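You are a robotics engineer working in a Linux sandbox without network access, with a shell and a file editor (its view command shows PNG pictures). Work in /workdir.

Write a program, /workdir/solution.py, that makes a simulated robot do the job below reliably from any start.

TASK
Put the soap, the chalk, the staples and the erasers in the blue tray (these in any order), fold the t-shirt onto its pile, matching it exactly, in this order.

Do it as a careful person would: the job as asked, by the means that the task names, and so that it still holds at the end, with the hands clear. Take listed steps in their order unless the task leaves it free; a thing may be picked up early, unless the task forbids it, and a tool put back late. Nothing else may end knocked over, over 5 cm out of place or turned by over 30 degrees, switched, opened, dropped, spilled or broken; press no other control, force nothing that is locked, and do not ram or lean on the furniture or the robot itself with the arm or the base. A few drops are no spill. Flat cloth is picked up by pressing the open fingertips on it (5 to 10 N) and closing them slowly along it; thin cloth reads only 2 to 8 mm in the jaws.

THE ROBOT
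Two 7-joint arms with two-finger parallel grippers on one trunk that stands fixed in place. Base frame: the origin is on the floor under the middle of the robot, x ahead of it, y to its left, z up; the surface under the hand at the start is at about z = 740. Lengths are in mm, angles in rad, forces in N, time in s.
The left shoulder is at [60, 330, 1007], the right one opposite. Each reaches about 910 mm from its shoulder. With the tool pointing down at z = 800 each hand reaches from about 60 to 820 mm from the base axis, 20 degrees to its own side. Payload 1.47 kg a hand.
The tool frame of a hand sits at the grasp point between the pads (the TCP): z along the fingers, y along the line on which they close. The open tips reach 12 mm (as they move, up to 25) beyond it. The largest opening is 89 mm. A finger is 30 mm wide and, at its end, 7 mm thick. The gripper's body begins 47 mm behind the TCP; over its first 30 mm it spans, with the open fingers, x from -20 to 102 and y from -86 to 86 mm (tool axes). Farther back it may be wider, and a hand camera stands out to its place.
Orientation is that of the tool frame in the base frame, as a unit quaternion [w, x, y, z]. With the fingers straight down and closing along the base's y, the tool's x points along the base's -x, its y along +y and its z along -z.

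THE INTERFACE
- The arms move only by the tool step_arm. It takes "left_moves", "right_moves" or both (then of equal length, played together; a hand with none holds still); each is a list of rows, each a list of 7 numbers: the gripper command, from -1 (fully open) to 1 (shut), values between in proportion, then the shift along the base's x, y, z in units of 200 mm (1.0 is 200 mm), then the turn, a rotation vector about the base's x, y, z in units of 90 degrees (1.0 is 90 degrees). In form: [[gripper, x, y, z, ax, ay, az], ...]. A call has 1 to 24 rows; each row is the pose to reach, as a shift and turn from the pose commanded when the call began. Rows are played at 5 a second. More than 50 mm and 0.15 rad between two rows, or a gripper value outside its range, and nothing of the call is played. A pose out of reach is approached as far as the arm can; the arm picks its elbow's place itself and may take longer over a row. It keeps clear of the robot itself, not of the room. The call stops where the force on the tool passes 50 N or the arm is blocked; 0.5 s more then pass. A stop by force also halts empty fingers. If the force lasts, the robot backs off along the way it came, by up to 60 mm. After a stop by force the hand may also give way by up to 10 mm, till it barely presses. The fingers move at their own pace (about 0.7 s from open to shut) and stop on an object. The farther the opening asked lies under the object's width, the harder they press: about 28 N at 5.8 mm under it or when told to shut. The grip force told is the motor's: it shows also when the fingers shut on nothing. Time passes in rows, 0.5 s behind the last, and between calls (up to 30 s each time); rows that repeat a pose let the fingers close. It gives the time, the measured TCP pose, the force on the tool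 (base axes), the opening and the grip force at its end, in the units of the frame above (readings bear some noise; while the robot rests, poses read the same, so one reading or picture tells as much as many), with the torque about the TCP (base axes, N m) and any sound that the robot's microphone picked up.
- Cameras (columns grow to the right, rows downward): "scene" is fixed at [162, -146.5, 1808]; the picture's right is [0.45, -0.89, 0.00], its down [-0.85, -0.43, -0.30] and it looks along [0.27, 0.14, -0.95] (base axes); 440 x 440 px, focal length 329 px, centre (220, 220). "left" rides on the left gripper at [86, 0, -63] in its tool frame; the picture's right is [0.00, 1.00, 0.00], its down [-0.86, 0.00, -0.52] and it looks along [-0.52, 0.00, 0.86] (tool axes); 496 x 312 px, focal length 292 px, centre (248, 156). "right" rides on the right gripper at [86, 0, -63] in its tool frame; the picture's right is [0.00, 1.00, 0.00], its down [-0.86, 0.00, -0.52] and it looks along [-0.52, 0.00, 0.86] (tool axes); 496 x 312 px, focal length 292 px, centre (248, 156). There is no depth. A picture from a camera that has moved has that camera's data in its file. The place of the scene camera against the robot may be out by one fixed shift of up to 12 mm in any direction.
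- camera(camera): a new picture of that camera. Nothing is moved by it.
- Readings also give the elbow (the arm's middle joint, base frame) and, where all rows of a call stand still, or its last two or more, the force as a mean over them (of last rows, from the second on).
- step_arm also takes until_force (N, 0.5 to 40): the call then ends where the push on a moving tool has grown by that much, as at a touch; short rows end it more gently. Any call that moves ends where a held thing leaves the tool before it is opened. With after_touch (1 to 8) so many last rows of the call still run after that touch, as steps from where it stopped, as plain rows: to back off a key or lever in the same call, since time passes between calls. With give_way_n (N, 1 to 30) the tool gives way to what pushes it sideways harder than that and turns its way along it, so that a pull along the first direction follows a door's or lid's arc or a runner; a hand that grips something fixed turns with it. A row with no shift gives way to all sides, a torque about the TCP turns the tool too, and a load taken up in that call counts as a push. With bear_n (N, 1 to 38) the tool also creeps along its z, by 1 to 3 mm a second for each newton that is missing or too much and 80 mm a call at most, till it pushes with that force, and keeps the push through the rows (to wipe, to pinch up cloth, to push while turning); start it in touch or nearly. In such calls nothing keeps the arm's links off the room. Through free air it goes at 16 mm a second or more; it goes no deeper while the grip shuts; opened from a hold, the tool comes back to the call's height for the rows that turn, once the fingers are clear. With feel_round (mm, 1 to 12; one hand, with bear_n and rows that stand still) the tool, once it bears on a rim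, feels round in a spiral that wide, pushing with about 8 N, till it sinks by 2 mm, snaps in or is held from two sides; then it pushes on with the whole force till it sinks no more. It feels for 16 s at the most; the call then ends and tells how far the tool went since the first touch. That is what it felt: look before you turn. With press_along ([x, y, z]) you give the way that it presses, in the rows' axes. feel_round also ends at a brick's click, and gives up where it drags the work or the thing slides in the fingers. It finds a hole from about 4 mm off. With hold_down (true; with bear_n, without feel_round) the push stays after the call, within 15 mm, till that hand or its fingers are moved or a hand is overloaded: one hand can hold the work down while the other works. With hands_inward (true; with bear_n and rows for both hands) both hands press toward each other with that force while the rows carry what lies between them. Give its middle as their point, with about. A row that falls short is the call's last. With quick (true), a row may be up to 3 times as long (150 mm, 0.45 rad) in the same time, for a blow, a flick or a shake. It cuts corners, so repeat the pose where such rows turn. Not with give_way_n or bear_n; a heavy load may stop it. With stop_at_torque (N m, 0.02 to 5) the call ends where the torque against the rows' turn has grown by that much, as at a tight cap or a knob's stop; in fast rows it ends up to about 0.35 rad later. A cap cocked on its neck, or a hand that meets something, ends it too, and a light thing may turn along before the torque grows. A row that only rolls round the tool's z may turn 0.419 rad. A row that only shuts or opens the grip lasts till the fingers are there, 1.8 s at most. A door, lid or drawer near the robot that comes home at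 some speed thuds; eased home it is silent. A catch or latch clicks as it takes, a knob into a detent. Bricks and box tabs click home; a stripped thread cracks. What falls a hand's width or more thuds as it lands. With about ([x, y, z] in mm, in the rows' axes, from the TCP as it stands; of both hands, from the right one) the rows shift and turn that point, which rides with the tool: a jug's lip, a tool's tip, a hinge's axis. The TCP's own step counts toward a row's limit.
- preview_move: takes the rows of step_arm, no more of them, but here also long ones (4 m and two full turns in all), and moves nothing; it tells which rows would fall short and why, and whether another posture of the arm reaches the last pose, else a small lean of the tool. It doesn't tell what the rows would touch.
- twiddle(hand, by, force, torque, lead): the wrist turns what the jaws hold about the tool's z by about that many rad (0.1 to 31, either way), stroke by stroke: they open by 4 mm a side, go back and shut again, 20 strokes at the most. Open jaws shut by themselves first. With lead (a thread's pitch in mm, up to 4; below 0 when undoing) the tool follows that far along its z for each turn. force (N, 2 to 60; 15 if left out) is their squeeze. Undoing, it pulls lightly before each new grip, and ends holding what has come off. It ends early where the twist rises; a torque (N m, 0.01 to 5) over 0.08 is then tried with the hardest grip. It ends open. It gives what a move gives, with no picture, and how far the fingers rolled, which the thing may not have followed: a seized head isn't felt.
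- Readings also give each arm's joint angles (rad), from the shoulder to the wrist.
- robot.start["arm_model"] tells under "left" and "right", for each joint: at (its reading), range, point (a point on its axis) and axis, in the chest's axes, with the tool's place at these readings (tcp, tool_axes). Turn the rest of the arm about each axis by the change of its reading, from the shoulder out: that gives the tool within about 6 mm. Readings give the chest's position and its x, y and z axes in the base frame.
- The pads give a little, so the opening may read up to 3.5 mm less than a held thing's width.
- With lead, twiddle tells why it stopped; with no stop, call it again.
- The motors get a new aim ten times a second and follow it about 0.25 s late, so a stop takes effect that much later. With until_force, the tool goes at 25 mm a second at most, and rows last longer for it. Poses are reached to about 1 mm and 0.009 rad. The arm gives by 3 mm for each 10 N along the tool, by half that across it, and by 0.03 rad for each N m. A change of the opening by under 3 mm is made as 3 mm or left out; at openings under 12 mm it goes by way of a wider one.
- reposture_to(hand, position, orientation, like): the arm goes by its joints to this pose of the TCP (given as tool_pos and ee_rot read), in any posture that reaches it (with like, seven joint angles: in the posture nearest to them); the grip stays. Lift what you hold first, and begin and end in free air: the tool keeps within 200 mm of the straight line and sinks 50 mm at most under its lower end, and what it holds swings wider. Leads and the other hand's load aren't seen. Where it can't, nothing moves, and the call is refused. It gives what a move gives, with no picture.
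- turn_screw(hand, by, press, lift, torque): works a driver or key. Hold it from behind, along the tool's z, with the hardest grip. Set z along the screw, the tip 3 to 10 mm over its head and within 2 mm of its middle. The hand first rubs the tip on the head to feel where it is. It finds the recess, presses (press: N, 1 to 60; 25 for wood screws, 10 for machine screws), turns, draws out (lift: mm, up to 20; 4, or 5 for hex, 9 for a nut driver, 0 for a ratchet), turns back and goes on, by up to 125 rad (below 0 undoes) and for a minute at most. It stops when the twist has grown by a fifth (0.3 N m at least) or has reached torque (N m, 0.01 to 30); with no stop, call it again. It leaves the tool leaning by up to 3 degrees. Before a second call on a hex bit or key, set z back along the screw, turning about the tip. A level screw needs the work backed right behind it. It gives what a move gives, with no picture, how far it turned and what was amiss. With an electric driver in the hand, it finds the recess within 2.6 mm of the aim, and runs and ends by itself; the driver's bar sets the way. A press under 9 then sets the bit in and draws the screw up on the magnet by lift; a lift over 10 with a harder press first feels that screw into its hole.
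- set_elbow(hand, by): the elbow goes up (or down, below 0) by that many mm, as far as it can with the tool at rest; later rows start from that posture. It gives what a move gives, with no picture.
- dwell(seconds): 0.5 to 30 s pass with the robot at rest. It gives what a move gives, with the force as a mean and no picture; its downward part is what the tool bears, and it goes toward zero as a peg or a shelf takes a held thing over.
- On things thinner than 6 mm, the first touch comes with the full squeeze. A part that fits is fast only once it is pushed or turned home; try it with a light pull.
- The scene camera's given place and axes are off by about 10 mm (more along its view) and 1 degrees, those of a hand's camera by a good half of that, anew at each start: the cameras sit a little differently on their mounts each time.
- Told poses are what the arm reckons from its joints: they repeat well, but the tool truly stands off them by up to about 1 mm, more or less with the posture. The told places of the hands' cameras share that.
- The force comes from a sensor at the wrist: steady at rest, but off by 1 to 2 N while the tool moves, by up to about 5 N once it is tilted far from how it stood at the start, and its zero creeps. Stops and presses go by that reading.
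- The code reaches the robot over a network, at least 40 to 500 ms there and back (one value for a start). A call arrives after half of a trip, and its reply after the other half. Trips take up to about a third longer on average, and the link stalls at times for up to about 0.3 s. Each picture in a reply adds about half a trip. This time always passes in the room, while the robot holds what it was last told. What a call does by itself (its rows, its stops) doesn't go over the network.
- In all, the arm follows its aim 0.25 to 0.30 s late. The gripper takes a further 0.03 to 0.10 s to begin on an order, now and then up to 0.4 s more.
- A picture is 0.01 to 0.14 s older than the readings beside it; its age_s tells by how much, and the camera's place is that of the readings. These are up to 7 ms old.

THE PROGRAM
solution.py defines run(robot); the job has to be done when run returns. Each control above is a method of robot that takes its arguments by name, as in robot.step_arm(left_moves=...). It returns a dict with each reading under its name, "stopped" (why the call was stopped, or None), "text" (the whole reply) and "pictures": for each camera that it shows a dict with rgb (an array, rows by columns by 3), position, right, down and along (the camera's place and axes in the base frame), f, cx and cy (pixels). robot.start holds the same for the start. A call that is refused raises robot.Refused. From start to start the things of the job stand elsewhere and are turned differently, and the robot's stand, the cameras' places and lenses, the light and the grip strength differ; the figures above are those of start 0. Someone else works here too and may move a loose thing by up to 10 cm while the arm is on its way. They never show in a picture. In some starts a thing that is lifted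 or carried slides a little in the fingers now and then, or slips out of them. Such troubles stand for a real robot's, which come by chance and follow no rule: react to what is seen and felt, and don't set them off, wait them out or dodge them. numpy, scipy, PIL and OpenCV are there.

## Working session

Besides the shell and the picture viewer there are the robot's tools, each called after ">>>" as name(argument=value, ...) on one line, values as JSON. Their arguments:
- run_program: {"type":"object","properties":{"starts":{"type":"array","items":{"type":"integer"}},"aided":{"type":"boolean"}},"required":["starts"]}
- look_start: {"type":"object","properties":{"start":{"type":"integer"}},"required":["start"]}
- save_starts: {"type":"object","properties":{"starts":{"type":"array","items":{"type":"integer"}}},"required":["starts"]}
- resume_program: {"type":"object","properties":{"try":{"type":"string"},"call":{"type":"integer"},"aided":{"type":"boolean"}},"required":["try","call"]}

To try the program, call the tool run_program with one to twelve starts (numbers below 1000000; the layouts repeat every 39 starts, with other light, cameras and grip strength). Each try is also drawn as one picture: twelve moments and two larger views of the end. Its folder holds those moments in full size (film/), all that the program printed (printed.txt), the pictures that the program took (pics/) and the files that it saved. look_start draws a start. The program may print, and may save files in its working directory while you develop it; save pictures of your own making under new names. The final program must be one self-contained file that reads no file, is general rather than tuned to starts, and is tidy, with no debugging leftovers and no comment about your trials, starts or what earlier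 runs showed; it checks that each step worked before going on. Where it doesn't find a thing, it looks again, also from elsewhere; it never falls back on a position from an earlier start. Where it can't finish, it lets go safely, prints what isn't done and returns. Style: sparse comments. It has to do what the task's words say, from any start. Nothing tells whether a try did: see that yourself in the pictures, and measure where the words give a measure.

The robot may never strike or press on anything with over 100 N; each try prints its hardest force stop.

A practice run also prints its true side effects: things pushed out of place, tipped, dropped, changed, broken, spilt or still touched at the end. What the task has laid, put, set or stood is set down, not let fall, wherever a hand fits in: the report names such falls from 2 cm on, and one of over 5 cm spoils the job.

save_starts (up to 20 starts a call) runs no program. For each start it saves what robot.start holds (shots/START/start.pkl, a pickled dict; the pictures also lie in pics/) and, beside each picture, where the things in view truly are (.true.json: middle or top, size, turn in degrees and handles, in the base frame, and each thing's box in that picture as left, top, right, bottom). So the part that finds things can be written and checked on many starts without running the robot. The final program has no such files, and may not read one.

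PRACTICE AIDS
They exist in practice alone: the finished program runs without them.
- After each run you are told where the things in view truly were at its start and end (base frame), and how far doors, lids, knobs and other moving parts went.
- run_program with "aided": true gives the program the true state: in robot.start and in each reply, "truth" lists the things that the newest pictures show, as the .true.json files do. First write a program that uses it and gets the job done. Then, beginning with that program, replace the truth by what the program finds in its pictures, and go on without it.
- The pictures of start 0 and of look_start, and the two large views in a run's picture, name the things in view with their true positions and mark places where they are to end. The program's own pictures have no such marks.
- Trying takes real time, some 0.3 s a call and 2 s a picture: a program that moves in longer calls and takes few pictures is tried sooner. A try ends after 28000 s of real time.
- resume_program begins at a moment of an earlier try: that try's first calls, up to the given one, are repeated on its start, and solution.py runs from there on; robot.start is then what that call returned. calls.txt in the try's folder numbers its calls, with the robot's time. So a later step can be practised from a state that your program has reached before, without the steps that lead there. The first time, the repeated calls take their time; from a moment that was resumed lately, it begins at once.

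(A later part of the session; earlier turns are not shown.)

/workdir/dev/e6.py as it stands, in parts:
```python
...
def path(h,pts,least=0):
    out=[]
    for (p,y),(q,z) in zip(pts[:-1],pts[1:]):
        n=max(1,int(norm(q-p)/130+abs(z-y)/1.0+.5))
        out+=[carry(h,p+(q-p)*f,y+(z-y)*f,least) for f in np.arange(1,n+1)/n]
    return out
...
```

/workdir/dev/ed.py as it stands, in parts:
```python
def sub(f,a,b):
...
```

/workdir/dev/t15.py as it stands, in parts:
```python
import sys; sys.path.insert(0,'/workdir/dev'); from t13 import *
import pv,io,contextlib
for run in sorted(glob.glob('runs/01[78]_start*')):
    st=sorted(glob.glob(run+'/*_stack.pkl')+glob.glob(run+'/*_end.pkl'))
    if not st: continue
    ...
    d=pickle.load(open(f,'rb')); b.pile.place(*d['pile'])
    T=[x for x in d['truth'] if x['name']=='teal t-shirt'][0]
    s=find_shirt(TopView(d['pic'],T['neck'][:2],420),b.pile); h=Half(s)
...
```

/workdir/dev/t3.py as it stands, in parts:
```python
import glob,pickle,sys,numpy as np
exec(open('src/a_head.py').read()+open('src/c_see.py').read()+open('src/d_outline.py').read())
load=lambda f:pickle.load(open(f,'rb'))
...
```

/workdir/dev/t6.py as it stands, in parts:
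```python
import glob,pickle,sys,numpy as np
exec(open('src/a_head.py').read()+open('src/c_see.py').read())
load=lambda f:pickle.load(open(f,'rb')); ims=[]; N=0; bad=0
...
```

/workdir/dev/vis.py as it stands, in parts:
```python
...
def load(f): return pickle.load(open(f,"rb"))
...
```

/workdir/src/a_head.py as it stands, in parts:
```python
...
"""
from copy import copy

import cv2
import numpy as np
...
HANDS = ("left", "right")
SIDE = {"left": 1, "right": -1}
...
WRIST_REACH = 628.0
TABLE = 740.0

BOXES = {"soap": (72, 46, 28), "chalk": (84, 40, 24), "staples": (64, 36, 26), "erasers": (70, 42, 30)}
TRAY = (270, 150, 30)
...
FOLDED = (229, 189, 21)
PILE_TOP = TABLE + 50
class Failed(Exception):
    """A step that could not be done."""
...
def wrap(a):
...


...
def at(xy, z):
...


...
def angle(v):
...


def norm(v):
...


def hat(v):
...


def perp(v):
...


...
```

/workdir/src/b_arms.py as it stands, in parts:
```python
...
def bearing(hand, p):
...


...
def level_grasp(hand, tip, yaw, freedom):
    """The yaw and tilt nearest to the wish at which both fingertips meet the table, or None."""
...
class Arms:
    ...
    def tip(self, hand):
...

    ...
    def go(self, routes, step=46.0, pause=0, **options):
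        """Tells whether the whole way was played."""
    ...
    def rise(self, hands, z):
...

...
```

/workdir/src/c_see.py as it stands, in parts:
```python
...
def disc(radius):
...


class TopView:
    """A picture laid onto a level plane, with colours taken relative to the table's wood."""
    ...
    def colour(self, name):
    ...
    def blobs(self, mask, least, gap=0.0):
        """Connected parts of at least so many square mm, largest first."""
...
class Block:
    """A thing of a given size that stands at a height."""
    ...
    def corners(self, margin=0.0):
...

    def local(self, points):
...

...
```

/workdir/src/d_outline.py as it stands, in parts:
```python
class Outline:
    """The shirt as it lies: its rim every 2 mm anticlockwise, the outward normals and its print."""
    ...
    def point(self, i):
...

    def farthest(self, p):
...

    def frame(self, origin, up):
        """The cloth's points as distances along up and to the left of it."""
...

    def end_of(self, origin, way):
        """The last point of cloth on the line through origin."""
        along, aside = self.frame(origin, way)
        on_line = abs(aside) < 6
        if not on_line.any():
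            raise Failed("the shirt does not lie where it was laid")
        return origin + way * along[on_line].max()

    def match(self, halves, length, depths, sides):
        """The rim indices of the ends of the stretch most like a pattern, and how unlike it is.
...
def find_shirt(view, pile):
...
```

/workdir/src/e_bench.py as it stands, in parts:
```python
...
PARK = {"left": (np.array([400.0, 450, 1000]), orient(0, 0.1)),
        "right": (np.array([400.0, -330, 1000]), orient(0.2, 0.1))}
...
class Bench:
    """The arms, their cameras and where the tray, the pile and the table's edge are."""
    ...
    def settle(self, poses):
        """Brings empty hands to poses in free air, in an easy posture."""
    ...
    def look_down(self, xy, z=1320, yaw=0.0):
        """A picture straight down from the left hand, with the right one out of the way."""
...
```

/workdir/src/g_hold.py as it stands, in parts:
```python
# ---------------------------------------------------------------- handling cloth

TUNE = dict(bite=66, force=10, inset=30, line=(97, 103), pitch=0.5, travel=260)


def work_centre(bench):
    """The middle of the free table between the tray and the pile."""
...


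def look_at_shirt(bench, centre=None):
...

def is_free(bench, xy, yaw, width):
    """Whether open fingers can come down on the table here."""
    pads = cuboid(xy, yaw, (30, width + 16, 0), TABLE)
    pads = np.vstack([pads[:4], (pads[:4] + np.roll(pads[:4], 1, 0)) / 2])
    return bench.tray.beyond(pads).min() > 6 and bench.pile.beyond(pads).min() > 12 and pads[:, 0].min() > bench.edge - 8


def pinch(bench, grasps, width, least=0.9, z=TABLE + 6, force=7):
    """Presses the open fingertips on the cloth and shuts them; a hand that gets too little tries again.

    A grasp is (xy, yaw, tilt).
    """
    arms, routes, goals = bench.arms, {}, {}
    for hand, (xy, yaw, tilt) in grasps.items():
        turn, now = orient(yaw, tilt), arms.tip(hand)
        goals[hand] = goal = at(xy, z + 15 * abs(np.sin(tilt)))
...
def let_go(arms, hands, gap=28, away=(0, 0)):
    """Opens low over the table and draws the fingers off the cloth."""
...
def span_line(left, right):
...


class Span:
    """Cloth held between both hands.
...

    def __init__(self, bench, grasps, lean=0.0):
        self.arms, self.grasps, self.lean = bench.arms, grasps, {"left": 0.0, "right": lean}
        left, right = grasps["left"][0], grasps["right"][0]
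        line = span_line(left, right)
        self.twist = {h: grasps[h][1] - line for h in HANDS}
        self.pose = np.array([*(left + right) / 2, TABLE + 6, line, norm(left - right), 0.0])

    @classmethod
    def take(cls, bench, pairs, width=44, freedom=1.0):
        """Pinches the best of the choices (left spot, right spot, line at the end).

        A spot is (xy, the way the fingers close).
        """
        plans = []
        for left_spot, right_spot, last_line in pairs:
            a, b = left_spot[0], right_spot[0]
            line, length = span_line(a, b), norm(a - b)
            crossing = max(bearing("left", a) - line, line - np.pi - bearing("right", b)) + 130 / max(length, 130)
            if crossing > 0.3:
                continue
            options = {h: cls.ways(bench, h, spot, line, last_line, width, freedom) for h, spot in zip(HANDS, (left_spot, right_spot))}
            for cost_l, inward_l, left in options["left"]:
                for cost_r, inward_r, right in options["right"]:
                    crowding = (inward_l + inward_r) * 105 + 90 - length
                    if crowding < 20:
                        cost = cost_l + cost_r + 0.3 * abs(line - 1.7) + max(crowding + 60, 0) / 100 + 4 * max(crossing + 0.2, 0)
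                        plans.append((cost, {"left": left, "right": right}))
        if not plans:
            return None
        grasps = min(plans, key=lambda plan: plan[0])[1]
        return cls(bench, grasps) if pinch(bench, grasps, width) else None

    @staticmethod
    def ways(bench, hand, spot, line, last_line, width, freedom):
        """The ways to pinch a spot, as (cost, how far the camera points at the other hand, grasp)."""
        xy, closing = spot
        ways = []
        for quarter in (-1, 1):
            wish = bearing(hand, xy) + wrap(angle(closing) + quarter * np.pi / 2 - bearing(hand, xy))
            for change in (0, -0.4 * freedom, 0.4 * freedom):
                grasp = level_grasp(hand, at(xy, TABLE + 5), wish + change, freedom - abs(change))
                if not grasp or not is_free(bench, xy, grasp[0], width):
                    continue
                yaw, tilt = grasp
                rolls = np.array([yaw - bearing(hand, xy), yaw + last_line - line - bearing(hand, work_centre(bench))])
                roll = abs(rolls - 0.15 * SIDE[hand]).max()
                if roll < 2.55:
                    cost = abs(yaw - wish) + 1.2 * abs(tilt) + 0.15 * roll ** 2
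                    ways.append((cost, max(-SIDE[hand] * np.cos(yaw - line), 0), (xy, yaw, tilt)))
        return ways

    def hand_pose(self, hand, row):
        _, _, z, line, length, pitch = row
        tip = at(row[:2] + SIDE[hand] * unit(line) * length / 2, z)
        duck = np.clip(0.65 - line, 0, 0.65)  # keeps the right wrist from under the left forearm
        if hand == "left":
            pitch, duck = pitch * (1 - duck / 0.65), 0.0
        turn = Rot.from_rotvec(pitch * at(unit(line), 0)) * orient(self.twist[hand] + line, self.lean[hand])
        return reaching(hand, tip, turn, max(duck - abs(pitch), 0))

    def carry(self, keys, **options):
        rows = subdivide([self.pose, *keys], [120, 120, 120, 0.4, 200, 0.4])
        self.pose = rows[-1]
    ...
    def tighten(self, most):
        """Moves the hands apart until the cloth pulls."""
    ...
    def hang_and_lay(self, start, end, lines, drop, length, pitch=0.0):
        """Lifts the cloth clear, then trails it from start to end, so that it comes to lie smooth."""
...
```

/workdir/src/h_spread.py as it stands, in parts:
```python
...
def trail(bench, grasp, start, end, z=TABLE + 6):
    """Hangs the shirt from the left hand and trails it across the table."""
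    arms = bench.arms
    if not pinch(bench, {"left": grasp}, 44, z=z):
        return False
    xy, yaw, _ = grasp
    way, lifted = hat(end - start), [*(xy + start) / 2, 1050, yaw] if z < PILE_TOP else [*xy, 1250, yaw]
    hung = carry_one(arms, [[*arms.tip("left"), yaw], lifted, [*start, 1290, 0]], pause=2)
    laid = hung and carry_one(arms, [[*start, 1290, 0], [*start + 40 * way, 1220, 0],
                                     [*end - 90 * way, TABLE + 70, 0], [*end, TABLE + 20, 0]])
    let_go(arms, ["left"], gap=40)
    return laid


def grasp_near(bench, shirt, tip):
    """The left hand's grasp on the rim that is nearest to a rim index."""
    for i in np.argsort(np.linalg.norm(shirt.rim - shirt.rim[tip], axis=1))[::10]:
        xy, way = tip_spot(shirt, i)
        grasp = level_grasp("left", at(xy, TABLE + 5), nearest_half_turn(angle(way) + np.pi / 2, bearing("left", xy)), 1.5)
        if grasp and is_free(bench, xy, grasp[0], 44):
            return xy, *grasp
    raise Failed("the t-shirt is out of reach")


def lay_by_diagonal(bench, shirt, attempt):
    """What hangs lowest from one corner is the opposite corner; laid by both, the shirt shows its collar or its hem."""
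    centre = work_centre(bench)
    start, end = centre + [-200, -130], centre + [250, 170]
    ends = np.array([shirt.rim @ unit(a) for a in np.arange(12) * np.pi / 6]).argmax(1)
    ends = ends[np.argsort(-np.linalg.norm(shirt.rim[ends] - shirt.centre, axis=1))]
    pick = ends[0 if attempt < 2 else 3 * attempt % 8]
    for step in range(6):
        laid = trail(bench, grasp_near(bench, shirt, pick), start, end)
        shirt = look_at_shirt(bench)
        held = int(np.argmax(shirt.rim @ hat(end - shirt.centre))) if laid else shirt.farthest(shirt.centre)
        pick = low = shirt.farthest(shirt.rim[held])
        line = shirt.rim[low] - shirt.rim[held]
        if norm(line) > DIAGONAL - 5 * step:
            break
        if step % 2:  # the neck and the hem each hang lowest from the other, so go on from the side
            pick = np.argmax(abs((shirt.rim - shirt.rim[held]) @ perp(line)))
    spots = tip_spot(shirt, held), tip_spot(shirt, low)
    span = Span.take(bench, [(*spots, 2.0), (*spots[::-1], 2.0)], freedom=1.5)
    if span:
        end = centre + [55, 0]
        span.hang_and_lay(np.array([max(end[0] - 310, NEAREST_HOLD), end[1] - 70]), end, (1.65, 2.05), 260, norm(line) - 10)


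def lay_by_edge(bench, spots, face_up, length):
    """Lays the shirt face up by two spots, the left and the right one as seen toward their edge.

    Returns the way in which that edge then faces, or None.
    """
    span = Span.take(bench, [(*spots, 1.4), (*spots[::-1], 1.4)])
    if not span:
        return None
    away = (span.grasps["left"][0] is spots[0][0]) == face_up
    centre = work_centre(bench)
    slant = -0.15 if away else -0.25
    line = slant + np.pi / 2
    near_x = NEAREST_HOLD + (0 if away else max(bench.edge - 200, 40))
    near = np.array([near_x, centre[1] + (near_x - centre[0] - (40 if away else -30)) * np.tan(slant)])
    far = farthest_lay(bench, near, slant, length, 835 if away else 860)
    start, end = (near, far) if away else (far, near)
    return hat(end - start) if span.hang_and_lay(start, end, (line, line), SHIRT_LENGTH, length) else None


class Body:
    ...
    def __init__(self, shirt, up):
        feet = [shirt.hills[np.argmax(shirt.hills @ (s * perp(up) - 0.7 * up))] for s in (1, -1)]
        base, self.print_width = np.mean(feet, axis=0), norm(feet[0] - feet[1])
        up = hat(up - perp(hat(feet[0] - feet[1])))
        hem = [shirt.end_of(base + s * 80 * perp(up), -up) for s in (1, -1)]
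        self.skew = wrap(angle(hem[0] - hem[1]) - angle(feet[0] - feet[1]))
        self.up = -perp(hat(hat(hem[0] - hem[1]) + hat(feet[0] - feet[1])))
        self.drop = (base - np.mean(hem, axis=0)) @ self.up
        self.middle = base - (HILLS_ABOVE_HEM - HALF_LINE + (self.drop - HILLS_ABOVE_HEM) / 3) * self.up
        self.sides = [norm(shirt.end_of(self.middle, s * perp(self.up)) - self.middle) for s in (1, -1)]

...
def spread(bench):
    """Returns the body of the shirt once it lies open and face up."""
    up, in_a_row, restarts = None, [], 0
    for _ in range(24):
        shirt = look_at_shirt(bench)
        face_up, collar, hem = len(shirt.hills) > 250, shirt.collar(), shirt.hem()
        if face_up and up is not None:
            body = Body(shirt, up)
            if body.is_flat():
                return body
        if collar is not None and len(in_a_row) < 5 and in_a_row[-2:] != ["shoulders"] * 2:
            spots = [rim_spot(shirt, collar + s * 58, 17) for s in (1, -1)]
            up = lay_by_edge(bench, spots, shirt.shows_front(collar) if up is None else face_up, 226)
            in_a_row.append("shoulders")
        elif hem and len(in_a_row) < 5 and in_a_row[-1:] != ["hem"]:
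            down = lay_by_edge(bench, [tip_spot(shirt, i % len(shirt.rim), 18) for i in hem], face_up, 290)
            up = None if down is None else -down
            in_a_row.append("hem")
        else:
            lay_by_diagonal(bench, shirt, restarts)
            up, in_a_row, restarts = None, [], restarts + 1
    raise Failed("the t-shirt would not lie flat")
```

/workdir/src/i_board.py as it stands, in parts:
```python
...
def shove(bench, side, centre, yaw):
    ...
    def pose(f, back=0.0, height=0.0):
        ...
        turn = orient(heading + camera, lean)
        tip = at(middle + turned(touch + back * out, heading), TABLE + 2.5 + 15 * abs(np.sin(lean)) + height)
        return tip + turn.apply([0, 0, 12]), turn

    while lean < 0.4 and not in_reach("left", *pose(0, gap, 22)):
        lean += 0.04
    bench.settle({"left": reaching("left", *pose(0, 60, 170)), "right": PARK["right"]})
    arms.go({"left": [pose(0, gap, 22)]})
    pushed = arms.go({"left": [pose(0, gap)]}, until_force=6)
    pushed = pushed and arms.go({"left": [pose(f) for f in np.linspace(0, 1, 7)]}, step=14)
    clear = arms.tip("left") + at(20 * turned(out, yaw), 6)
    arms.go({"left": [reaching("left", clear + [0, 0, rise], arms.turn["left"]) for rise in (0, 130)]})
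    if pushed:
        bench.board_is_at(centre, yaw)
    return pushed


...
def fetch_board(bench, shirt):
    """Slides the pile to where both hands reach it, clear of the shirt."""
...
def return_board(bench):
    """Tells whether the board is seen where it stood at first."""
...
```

View /workdir/v/a.png

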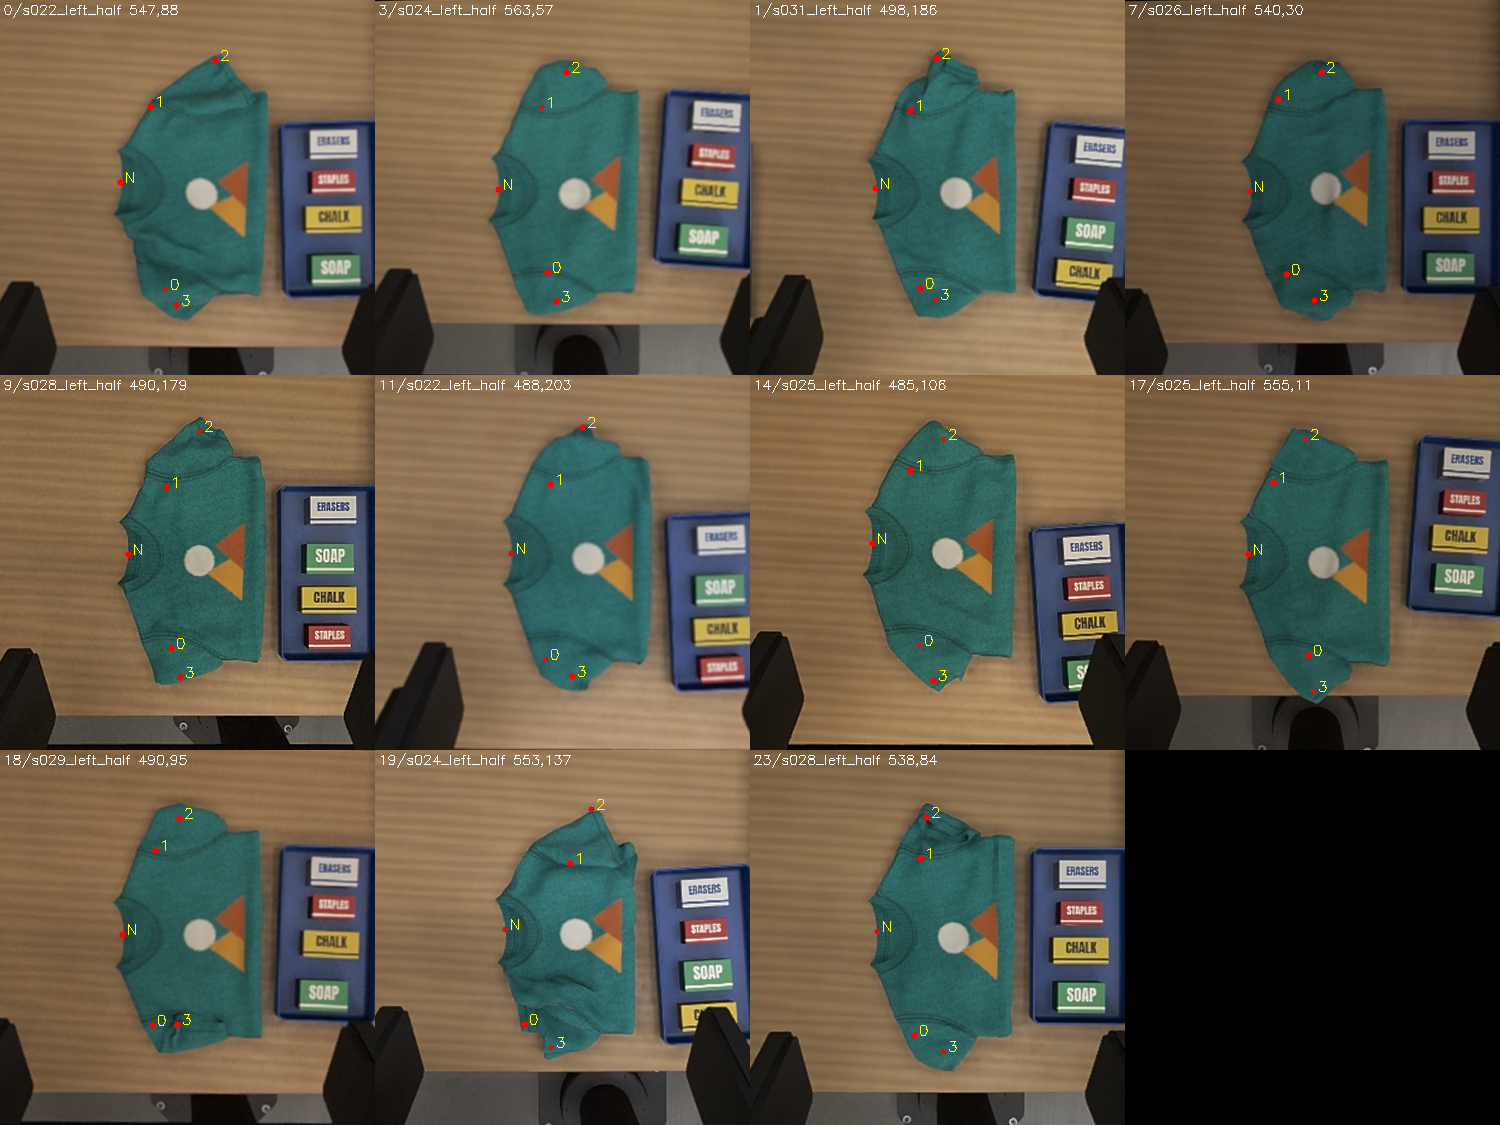

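```bash
cd /workdir; cat > dev/t16.py <<'E'
import sys; sys.path.insert(0,'/workdir/dev'); from t13 import *
ims=[]
for run in sorted(glob.glob('runs/01[78]_start*')):
    st=sorted(glob.glob(run+'/*_stack.pkl')+glob.glob(run+'/*_end.pkl'))
    if not st: continue
    d=pickle.load(open(st[0],'rb')); pile=Block(*d['pile'],FOLDED,PILE_TOP-21)
    T=[x for x in d['truth'] if x['name']=='teal t-shirt'][0]
    view=TopView(d['pic'],pile.centre,200,z=PILE_TOP+18,step=1.0)
    cloth=ndi.binary_fill_holes(view.blobs(view.colour('teal')|view.colour('orange'),9000,gap=6)[0])
    s=Outline(view,cloth); L=pile.local(s.rim)
    hills=s.hills; feet=[hills[np.argmax(hills @ (k * perp(pile.axis) - 0.7 * pile.axis))] for k in (1, -1)]
    sun=view.blobs(view.colour('white')&cloth,500)[0]; ev=np.sqrt(np.linalg.eigvalsh(np.cov(view.xy[sun].T)))*4
    loc=pile.local(view.xy)
    plain=ndi.binary_erosion(view.colour('teal'),disc(6))&(abs(loc[...,0])<92)&(abs(loc[...,1])<72)&(np.hypot(loc[...,0]-s.rim.size*0-118,loc[...,1])>85)
    def blur(sig):
        m=ndi.binary_erosion(view.colour('teal'),disc(4)).astype(float); return ndi.gaussian_filter(view.light*m,sig)/np.maximum(ndi.gaussian_filter(m,sig),1e-3)
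    r=blur(2.5)-blur(10)
    print(run[5:].ljust(12),'z',T['top_z'],'ext',L.max(0).round(),L.min(0).round(),'sun',pile.local(s.mark[0]).round(),ev.round(),'feet',pile.local(feet[0]).round(),pile.local(feet[1]).round(),'ridge',np.percentile(-r[plain],[95,99]).round(3),'std',blur(4)[plain].std().round(3))
    im=np.clip(128+r*900,0,255).astype(np.uint8)*plain; im=cv2.warpAffine(im,cv2.getRotationMatrix2D((200,200),180-np.degrees(pile.yaw),1),(400,400))[70:330,90:310].copy(); cv2.putText(im,run[5:],(3,14),0,.5,255,1); ims.append(im)
ims+=[ims[0]*0]*(-len(ims)%7); cv2.imwrite('v/a.png',np.vstack([np.hstack(ims[i:i+7]) for i in range(0,len(ims),7)]))
E
python3 dev/t16.py
```

```text
017_start0   z 830.0 ext [114.  96.] [-122. -104.] sun [-7. -3.] [47. 51.] feet [-79.  50.] [-73. -50.] ridge [0.044 0.114] std 0.066
017_start14  z 838.0 ext [116.  99.] [-118.  -85.] sun [-4. 14.] [49. 51.] feet [-71.  79.] [-76. -34.] ridge [0.026 0.038] std 0.11
017_start17  z 845.0 ext [112. 109.] [-121. -107.] sun [  7. -13.] [43. 49.] feet [-44.  60.] [-68. -46.] ridge [0.139 0.261] std 0.128
017_start18  z 840.0 ext [118.  92.] [-126.  -84.] sun [-13.  10.] [48. 51.] feet [-78.  67.] [-80. -43.] ridge [0.023 0.034] std 0.099
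017_start23  z 838.0 ext [115. 104.] [-117.  -84.] sun [-1. 16.] [48. 51.] feet [-66.  81.] [-72. -30.] ridge [0.065 0.086] std 0.089
017_start3   z 837.0 ext [118. 106.] [-122.  -91.] sun [ -7. -13.] [47. 50.] feet [-75.  40.] [-76. -66.] ridge [0.066 0.11 ] std 0.085
017_start7   z 832.0 ext [117.  93.] [-112.  -98.] sun [-6. -4.] [48. 51.] feet [-72.  58.] [-76. -52.] ridge [0.056 0.083] std 0.087
017_start9   z 840.0 ext [121.  97.] [-119.  -85.] sun [9. 1.] [43. 52.] feet [-44.  78.] [-63. -27.] ridge [0.149 0.369] std 0.148
018_start0   z 834.0 ext [124.  88.] [-120.  -92.] sun [-3. 11.] [46. 50.] feet [-65.  76.] [-74. -30.] ridge [0.036 0.057] std 0.077
018_start1   z 825.0 ext [119.  96.] [-128.  -89.] sun [-13.  16.] [48. 51.] feet [-82.  73.] [-80. -33.] ridge [0.021 0.033] std 0.08
018_start11  z 836.0 ext [123.  96.] [-119.  -90.] sun [-2. 14.] [48. 53.] feet [-66.  82.] [-73. -30.] ridge [0.052 0.085] std 0.099
018_start14  z 843.0 ext [127.  88.] [-122.  -94.] sun [3. 9.] [46. 52.] feet [-64.  72.] [-64. -32.] ridge [0.064 0.11 ] std 0.1
018_start17  z 848.0 ext [120.  93.] [-121.  -89.] sun [-0. 15.] [49. 51.] feet [-65.  81.] [-72. -28.] ridge [0.066 0.11 ] std 0.101
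018_start18  z 834.0 ext [121.  87.] [-112.  -93.] sun [-7. 10.] [50. 50.] feet [-77.  67.] [-73. -42.] ridge [0.038 0.052] std 0.1
018_start19  z 846.0 ext [114.  86.] [-128. -108.] sun [-9. 10.] [45. 51.] feet [-77.  67.] [-77. -38.] ridge [0.058 0.095] std 0.114
018_start23  z 833.0 ext [119.  97.] [-122.  -92.] sun [-10.  13.] [49. 50.] feet [-75.  74.] [-79. -33.] ridge [0.037 0.079] std 0.066
018_start3   z 835.0 ext [123.  98.] [-115.  -93.] sun [-2. 15.] [48. 49.] feet [-64.  72.] [-69. -32.] ridge [0.045 0.072] std 0.076
018_start7   z 832.0 ext [121.  87.] [-117.  -89.] sun [-5. 15.] [48. 51.] feet [-71.  73.] [-75. -35.] ridge [0.028 0.046] std 0.075
018_start9   z 834.0 ext [120.  90.] [-118.  -94.] sun [ 1. 12.] [47. 51.] feet [-67.  70.] [-70. -37.] ridge [0.042 0.079] std 0.095
```

View /workdir/v/a.png

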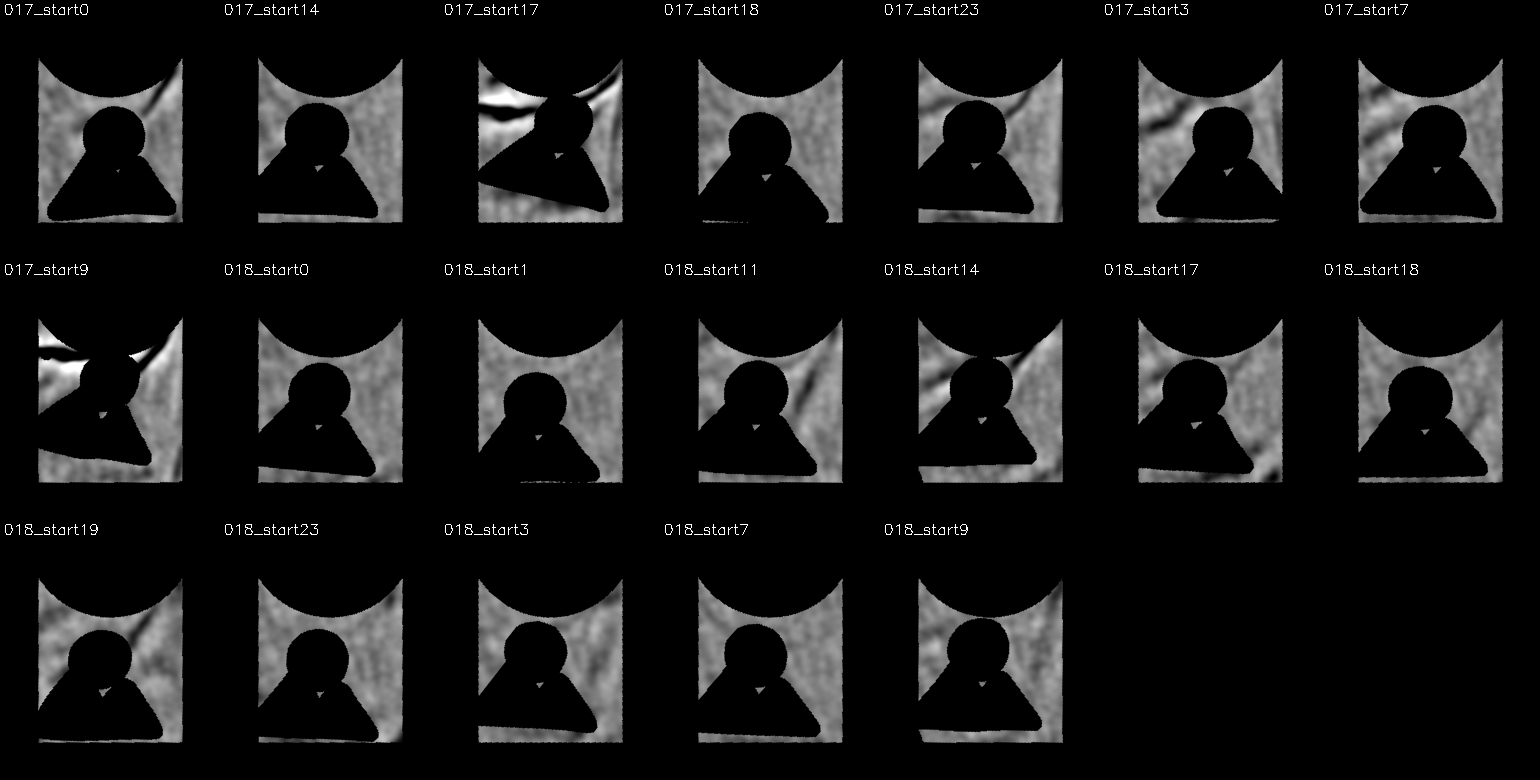

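```bash
cd /workdir; cp -r src /tmp/src_018; cat dev/ed.py; cat > src/j_fold.py <<'E'
# ---------------------------------------------------------------- folding

HALF_LINE = 198  # above the hem
SIDE_LINE = 97  # beside the shirt's middle
BITE = 56
STROKE = 274  # height plus leftward place of the hands while the far side is laid on the pile


def fold_in_half(bench, body):
    """Hangs the shirt from its half line and lays it beside the tray, collar to the left, hem underneath."""
    left, right = ((body.middle + s * (side - 19) * perp(body.up), body.up) for s, side in zip((1, -1), body.sides))
    span = Span.take(bench, (left, right), (np.pi, 0.0), freedom=0.3, depths=(0,))
    if not span:
        return None
    line = 0.0 if span.swapped else np.pi
    end = np.array([np.clip(bench.edge + 250, 490, 555), bench.tray.corners()[:, 1].max() + 42])
    done = span.hang_and_lay(end + [0, 205], end, (line, line), 205, span.pose[4] + 20, pitch=0.5)
    return look_at_half(bench, end + [0, 100]) if done else None


def straight_edge(shirt, outward):
    """A point on the long edge that faces outward, and the way along it, to the left."""
    rim = shirt.rim[(shirt.normal @ outward > 0.9) & (shirt.rim @ outward > (shirt.rim @ outward).max() - 45)]
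    across, along = rim @ outward, rim @ perp(outward)
    fit = least_squares(lambda q: q[0] + q[1] * (along - along.mean()) - across, [np.median(across), 0.0],
                        loss="soft_l1", f_scale=2.0).x
    return fit[0] * outward + along.mean() * perp(outward), hat(perp(outward) + fit[1] * outward)


class Half:
    """The shirt folded in half: the middle of its fold, the way to the collar and its measures."""

    def __init__(self, shirt, collar):
        edge, way = straight_edge(shirt, np.array([0, -1.0]))
        self.shirt, sun, self.up = shirt, shirt.mark[0], perp(way)
        self.fold = edge + way * ((sun - edge) @ way)
        along, aside = shirt.frame(self.fold, self.up)
        self.length = np.percentile(along[abs(aside) < 70], 99.7)
        self.sun = (sun - edge) @ self.up
        self.neck = (shirt.point(collar) - sun) @ perp(self.up)
        band = aside[(along > 8) & (along < 24)]
        self.sides = band.max(initial=0), -band.min(initial=0)

    def flaw(self):
        """The worst deviation, as a share of what is allowed."""
        return max(abs(self.length - 225) / 16, abs(self.sun - 100) / 16, abs(self.neck) / 20, (162 - min(self.sides)) / 13)


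def look_at_half(bench, centre):
    shirt = look_at_shirt(bench, centre)
    collar = shirt.collar()
    return Half(shirt, collar) if shirt.mark and collar is not None else None


def halve(bench):
    for attempt in count():
        half = fold_in_half(bench, spread(bench))
        if half and half.flaw() < min(1 + 0.2 * attempt, 1.8):
            return half


def fold_onto_pile(bench, half):
    """Hangs the halved shirt from one side's fold line and lays it to and fro, so that both sides end underneath."""
    arms, pile, shirt, up = bench.arms, bench.pile, half.shirt, half.up
    on_line = half.fold + up * half.length / 2 - SIDE_LINE * perp(up)
    grasps = {"left": (shirt.end_of(on_line + half.neck * perp(up), up) - 30 * up, angle(up), 0.0),
              "right": (shirt.end_of(on_line - 2 * perp(up), -up) + 27 * up, angle(up), 0.5)}
    if not pinch(bench, grasps, BITE, least=4.5, z=TABLE + 12, force=10):
        return False
    span = Span(bench, grasps, lean=0.5)
    middle = pile.centre + pile.axis * ((span.pose[:2] - on_line) @ up)
    left, end = perp(pile.axis), BITE / 2 - 103

    def key(aside, height, pitch=0.0):
        return [*middle + aside * left, PILE_TOP + height, pile.yaw, span.pose[4], pitch]

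    done = (span.carry([[*span.pose[:2] + 60 * perp(up), TABLE + 200, *span.pose[3:]],
                        [*span.pose[:2] + 100 * perp(up), PILE_TOP + 335, *span.pose[3:]]], step=35)
            and span.carry([key(STROKE - 335, 335)], step=30, pause=2)
            and span.tighten(span.pose[4] + 15)
            and span.carry([key(105, STROKE - 105)], step=22, pause=1)
            and span.carry([key(45, STROKE - 140, 0.24), key(end + 40, 60, 0.48), key(end, 24, 0.6)], step=18))
    let_go(arms, HANDS, gap=30, away=-15 * left)
    return done


def stack_flaw(bench):
    """How the top shirt deviates from the pile in outline, print and smoothness, as a share of what is allowed."""
    pile = bench.pile
    view = TopView(bench.look_down(pile.centre, 1200), pile.centre, 200, z=PILE_TOP + 18, step=1.0)
    teal = view.colour("teal")
    blobs = view.blobs(teal | view.colour("orange"), 25000, gap=6)
    top = blobs and Outline(view, ndi.binary_fill_holes(blobs[0]))
    if not top or not top.mark:
        return np.inf
    overhang = abs(pile.local(top.rim)).max(0) - np.array(FOLDED[:2]) / 2
    sun = pile.local(top.mark[0]) - (-5, 0)
    feet = top.feet(pile.axis)
    twist = wrap(angle(feet[0] - feet[1]) - angle(perp(pile.axis)))
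    weight = ndi.binary_erosion(teal, disc(4)).astype(float)
    near, far = (ndi.gaussian_filter(view.light * weight, s) / (ndi.gaussian_filter(weight, s) + 1e-3) for s in (2.5, 10))
    along, aside = pile.local(view.xy).transpose(2, 0, 1)
    plain = ndi.binary_erosion(teal, disc(6)) & (abs(along) < 92) & (abs(aside) < 72) & (np.hypot(along - 118, aside) > 85)
    crease = np.percentile((far - near)[plain], 99) if plain.any() else np.inf
    return max(*overhang / (15, 13), *abs(sun) / 19, abs(twist) / 0.15, crease / 0.11)


def clear_away(bench):
    """Takes the shirt from the pile, or from wherever it fell, and lays it along the tray."""
    pile, y = bench.pile, bench.tray.corners()[:, 1].max() + 115
    for attempt in range(3):
        shirt = find_shirt(TopView(bench.look_down(pile.centre - [0, 100], 1350), pile.centre, 450), pile)
        if shirt:
            grasp, z = grasp_near(bench, shirt, shirt.farthest(pile.centre)), TABLE + 14
        else:
            grasp, z = (pile.centre + (85 - 30 * attempt) * pile.axis - 65 * perp(pile.axis), pile.yaw, 0.0), PILE_TOP + 22
        if trail(bench, grasp, np.array([bench.edge + 70, y]), np.array([750.0, y]), z):
            return
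    raise Failed("the t-shirt could not be taken up again")


def stack_shirt(bench):
    """Folds the shirt onto its pile, and does it over while it doesn't match."""
    for attempt in count():
        allowed = min(1 + 0.15 * attempt, 1.3)
        half = halve(bench)
        fetch_board(bench, half.shirt)
        half = look_at_half(bench, half.fold + half.up * half.length / 2)
        laid = half and half.flaw() < 2 and fold_onto_pile(bench, half)
        if laid and stack_flaw(bench) < allowed:
            return_board(bench)
            if stack_flaw(bench) < allowed + 0.2:
                return
        if laid and bench.arms.state["time"] > PATIENCE - 600:
            raise Failed("the t-shirt lies on its pile but does not match it")
        clear_away(bench)
        return_board(bench)


E
cat > src/k_run.py <<'E'
# ---------------------------------------------------------------- the job

def attempt_step(bench, step, *arguments):
    """Runs a step; where it fails, the hands let go and the reason is printed."""
    try:
        step(*arguments)
        return True
    except (Failed, bench.arms.robot.Refused) as reason:
        print("Not done:", reason)
        shut = [hand for hand in HANDS if bench.arms.gap[hand] < 20]
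        if shut:
            let_go(bench.arms, shut, gap=60)
        return False


def run(robot):
    bench = Bench(robot)
    if attempt_step(bench, bench.survey):
        attempt_step(bench, stow_boxes, bench)
        if attempt_step(bench, bench.find_home):
            attempt_step(bench, stack_shirt, bench)
            attempt_step(bench, restore_board, bench)
    bench.arms.rise(HANDS, 900)
    bench.settle(PARK)
E
python3 - <<'E'
import sys; sys.path.insert(0,'dev'); from ed import sub
sub('src/a_head.py','from copy import copy\n','from copy import copy\nfrom itertools import count\n')
sub('src/a_head.py','TABLE = 740.0\n','TABLE = 740.0\nPATIENCE = 2600.0  # s after which the shirt is given up\n')
sub('src/g_hold.py','''TUNE = dict(bite=66, force=10, inset=30, line=(97, 103), pitch=0.5, travel=260)


''','')
sub('src/g_hold.py','''    def __init__(self, bench, grasps, lean=0.0):
        self.arms, self.grasps, self.lean = bench.arms, grasps, {"left": 0.0, "right": lean}
''','''    def __init__(self, bench, grasps, lean=0.0, swapped=False):
        self.arms, self.swapped, self.lean = bench.arms, swapped, {"left": 0.0, "right": lean}
''')
s=open('src/g_hold.py').read()
a=s.index('    @classmethod\n    def take'); b=s.index('    def hand_pose')
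s=s[:a]+'''    @classmethod
    def take(cls, bench, spots, last_lines, freedom=1.0, depths=(0, 16)):
        """Pinches two spots, the first with the left hand or, swapped, with the right; or returns None.

        A spot is (xy, the outward way along which the fingers close); the depths move it inward where
        the fingers lack room. For either choice of hands the line at the end is given.
        """
        plans = []
        for swapped, last_line in enumerate(last_lines):
            pair = spots[::-1] if swapped else spots
            (a, _), (b, _) = pair
            line, length = span_line(a, b), norm(a - b)
            crossing = max(bearing("left", a) - line, line - np.pi - bearing("right", b)) + 130 / max(length, 130)
            if crossing > 0.3:
                continue
            options = []
            for hand, (xy, way) in zip(HANDS, pair):
                choices = (cls.ways(bench, hand, xy - depth * way, way, line, last_line, freedom) for depth in depths)
                options.append(next(filter(None, choices), []))
            for (cost_l, inward_l, left), (cost_r, inward_r, right) in product(*options):
                crowding = (inward_l + inward_r) * 105 + 90 - length
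                if crowding < 20:
                    cost = cost_l + cost_r + 0.3 * abs(line - 1.7) + max(crowding + 60, 0) / 100 + 4 * max(crossing + 0.2, 0)
                    plans.append((cost, swapped, {"left": left, "right": right}))
        if not plans:
            return None
        _, swapped, grasps = min(plans, key=lambda plan: plan[0])
        return cls(bench, grasps, swapped=bool(swapped)) if pinch(bench, grasps) else None

    @staticmethod
    def ways(bench, hand, xy, closing, line, last_line, freedom):
        """The ways to pinch a spot, as (cost, how far the camera points at the other hand, grasp)."""
        ways = []
        for quarter in (-1, 1):
            wish = bearing(hand, xy) + wrap(angle(closing) + quarter * np.pi / 2 - bearing(hand, xy))
            for change in (0, -0.4 * freedom, 0.4 * freedom):
                grasp = level_grasp(hand, at(xy, TABLE + 5), wish + change, freedom - abs(change))
                if not grasp or not is_free(bench, xy, grasp[0]):
                    continue
                yaw, tilt = grasp
                rolls = np.array([yaw - bearing(hand, xy), yaw + last_line - line - bearing(hand, work_centre(bench))])
                roll = abs(rolls - 0.15 * SIDE[hand]).max()
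                if roll < 2.55:
                    cost = abs(yaw - wish) + 1.2 * abs(tilt) + 0.15 * roll ** 2
                    ways.append((cost, max(-SIDE[hand] * np.cos(yaw - line), 0), (xy, yaw, tilt)))
        return ways

'''+s[b:]
open('src/g_hold.py','w').write(s)
sub('src/a_head.py','import count','import count, product')
sub('src/g_hold.py','def is_free(bench, xy, yaw, width):','def is_free(bench, xy, yaw, width=PINCH_WIDTH):')
sub('src/g_hold.py','def pinch(bench, grasps, width, least','def pinch(bench, grasps, width=PINCH_WIDTH, least')
sub('src/g_hold.py','handling cloth\n\n','handling cloth\n\nPINCH_WIDTH = 44\n\n\n')
sub('src/h_spread.py','pinch(bench, {"left": grasp}, 44, z=z)','pinch(bench, {"left": grasp}, z=z)')
sub('src/h_spread.py','is_free(bench, xy, grasp[0], 44)','is_free(bench, xy, grasp[0])')
sub('src/h_spread.py','Span.take(bench, [(*spots, 2.0), (*spots[::-1], 2.0)], freedom=1.5)','Span.take(bench, spots, (2.0, 2.0), freedom=1.5)')
sub('src/h_spread.py','Span.take(bench, [(*spots, 1.4), (*spots[::-1], 1.4)])','Span.take(bench, spots, (1.4, 1.4))')
sub('src/h_spread.py','away = (span.grasps["left"][0] is spots[0][0]) == face_up','away = span.swapped != face_up')
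sub('src/h_spread.py','feet = [shirt.hills[np.argmax(shirt.hills @ (s * perp(up) - 0.7 * up))] for s in (1, -1)]','feet = shirt.feet(up)')
sub('src/h_spread.py','    for _ in range(24):\n        shirt = look_at_shirt(bench)','    while bench.arms.state["time"] < PATIENCE:\n        shirt = look_at_shirt(bench)')
sub('src/d_outline.py','''    def end_of(''','''    def feet(self, up):
        """The left and the right lower corner of the printed hills."""
        return [self.hills[np.argmax(self.hills @ (s * perp(up) - 0.7 * up))] for s in (1, -1)]

    def end_of(''')
sub('src/i_board.py','''    pushed = arms.go({"left": [pose(0, gap)]}, until_force=6)
''','''    arms.go({"left": [pose(0, gap)]}, until_force=6)
    pushed = arms.tip("left")[2] < pose(0)[0][2] + 2
''')
E
grep -n "Failed" src/*.py
```

```text
def sub(f,a,b):
    f='/workdir/'+f; s=open(f).read(); assert a in s,(f,a); open(f,'w').write(s.replace(a,b,1))
src/a_head.py:29:class Failed(Exception):
src/d_outline.py:39:            raise Failed("the shirt does not lie where it was laid")
src/e_bench.py:80:            raise Failed("the pile's board is not to be seen")
src/e_bench.py:92:            raise Failed("the pile's board is not to be seen")
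src/f_boxes.py:25:        raise Failed("no room is left in the tray")
src/f_boxes.py:91:        raise Failed(f"the {name} is out of reach")
src/g_hold.py:24:        raise Failed("the t-shirt is not to be seen")
src/h_spread.py:50:    raise Failed("the t-shirt is out of reach")
src/h_spread.py:136:    raise Failed("the t-shirt would not lie flat")
src/i_board.py:63:        raise Failed("the pile could not be brought within reach")
src/j_fold.py:119:    raise Failed("the t-shirt could not be taken up again")
src/j_fold.py:135:            raise Failed("the t-shirt lies on its pile but does not match it")
src/k_run.py:8:    except (Failed, bench.arms.robot.Refused) as reason:
```

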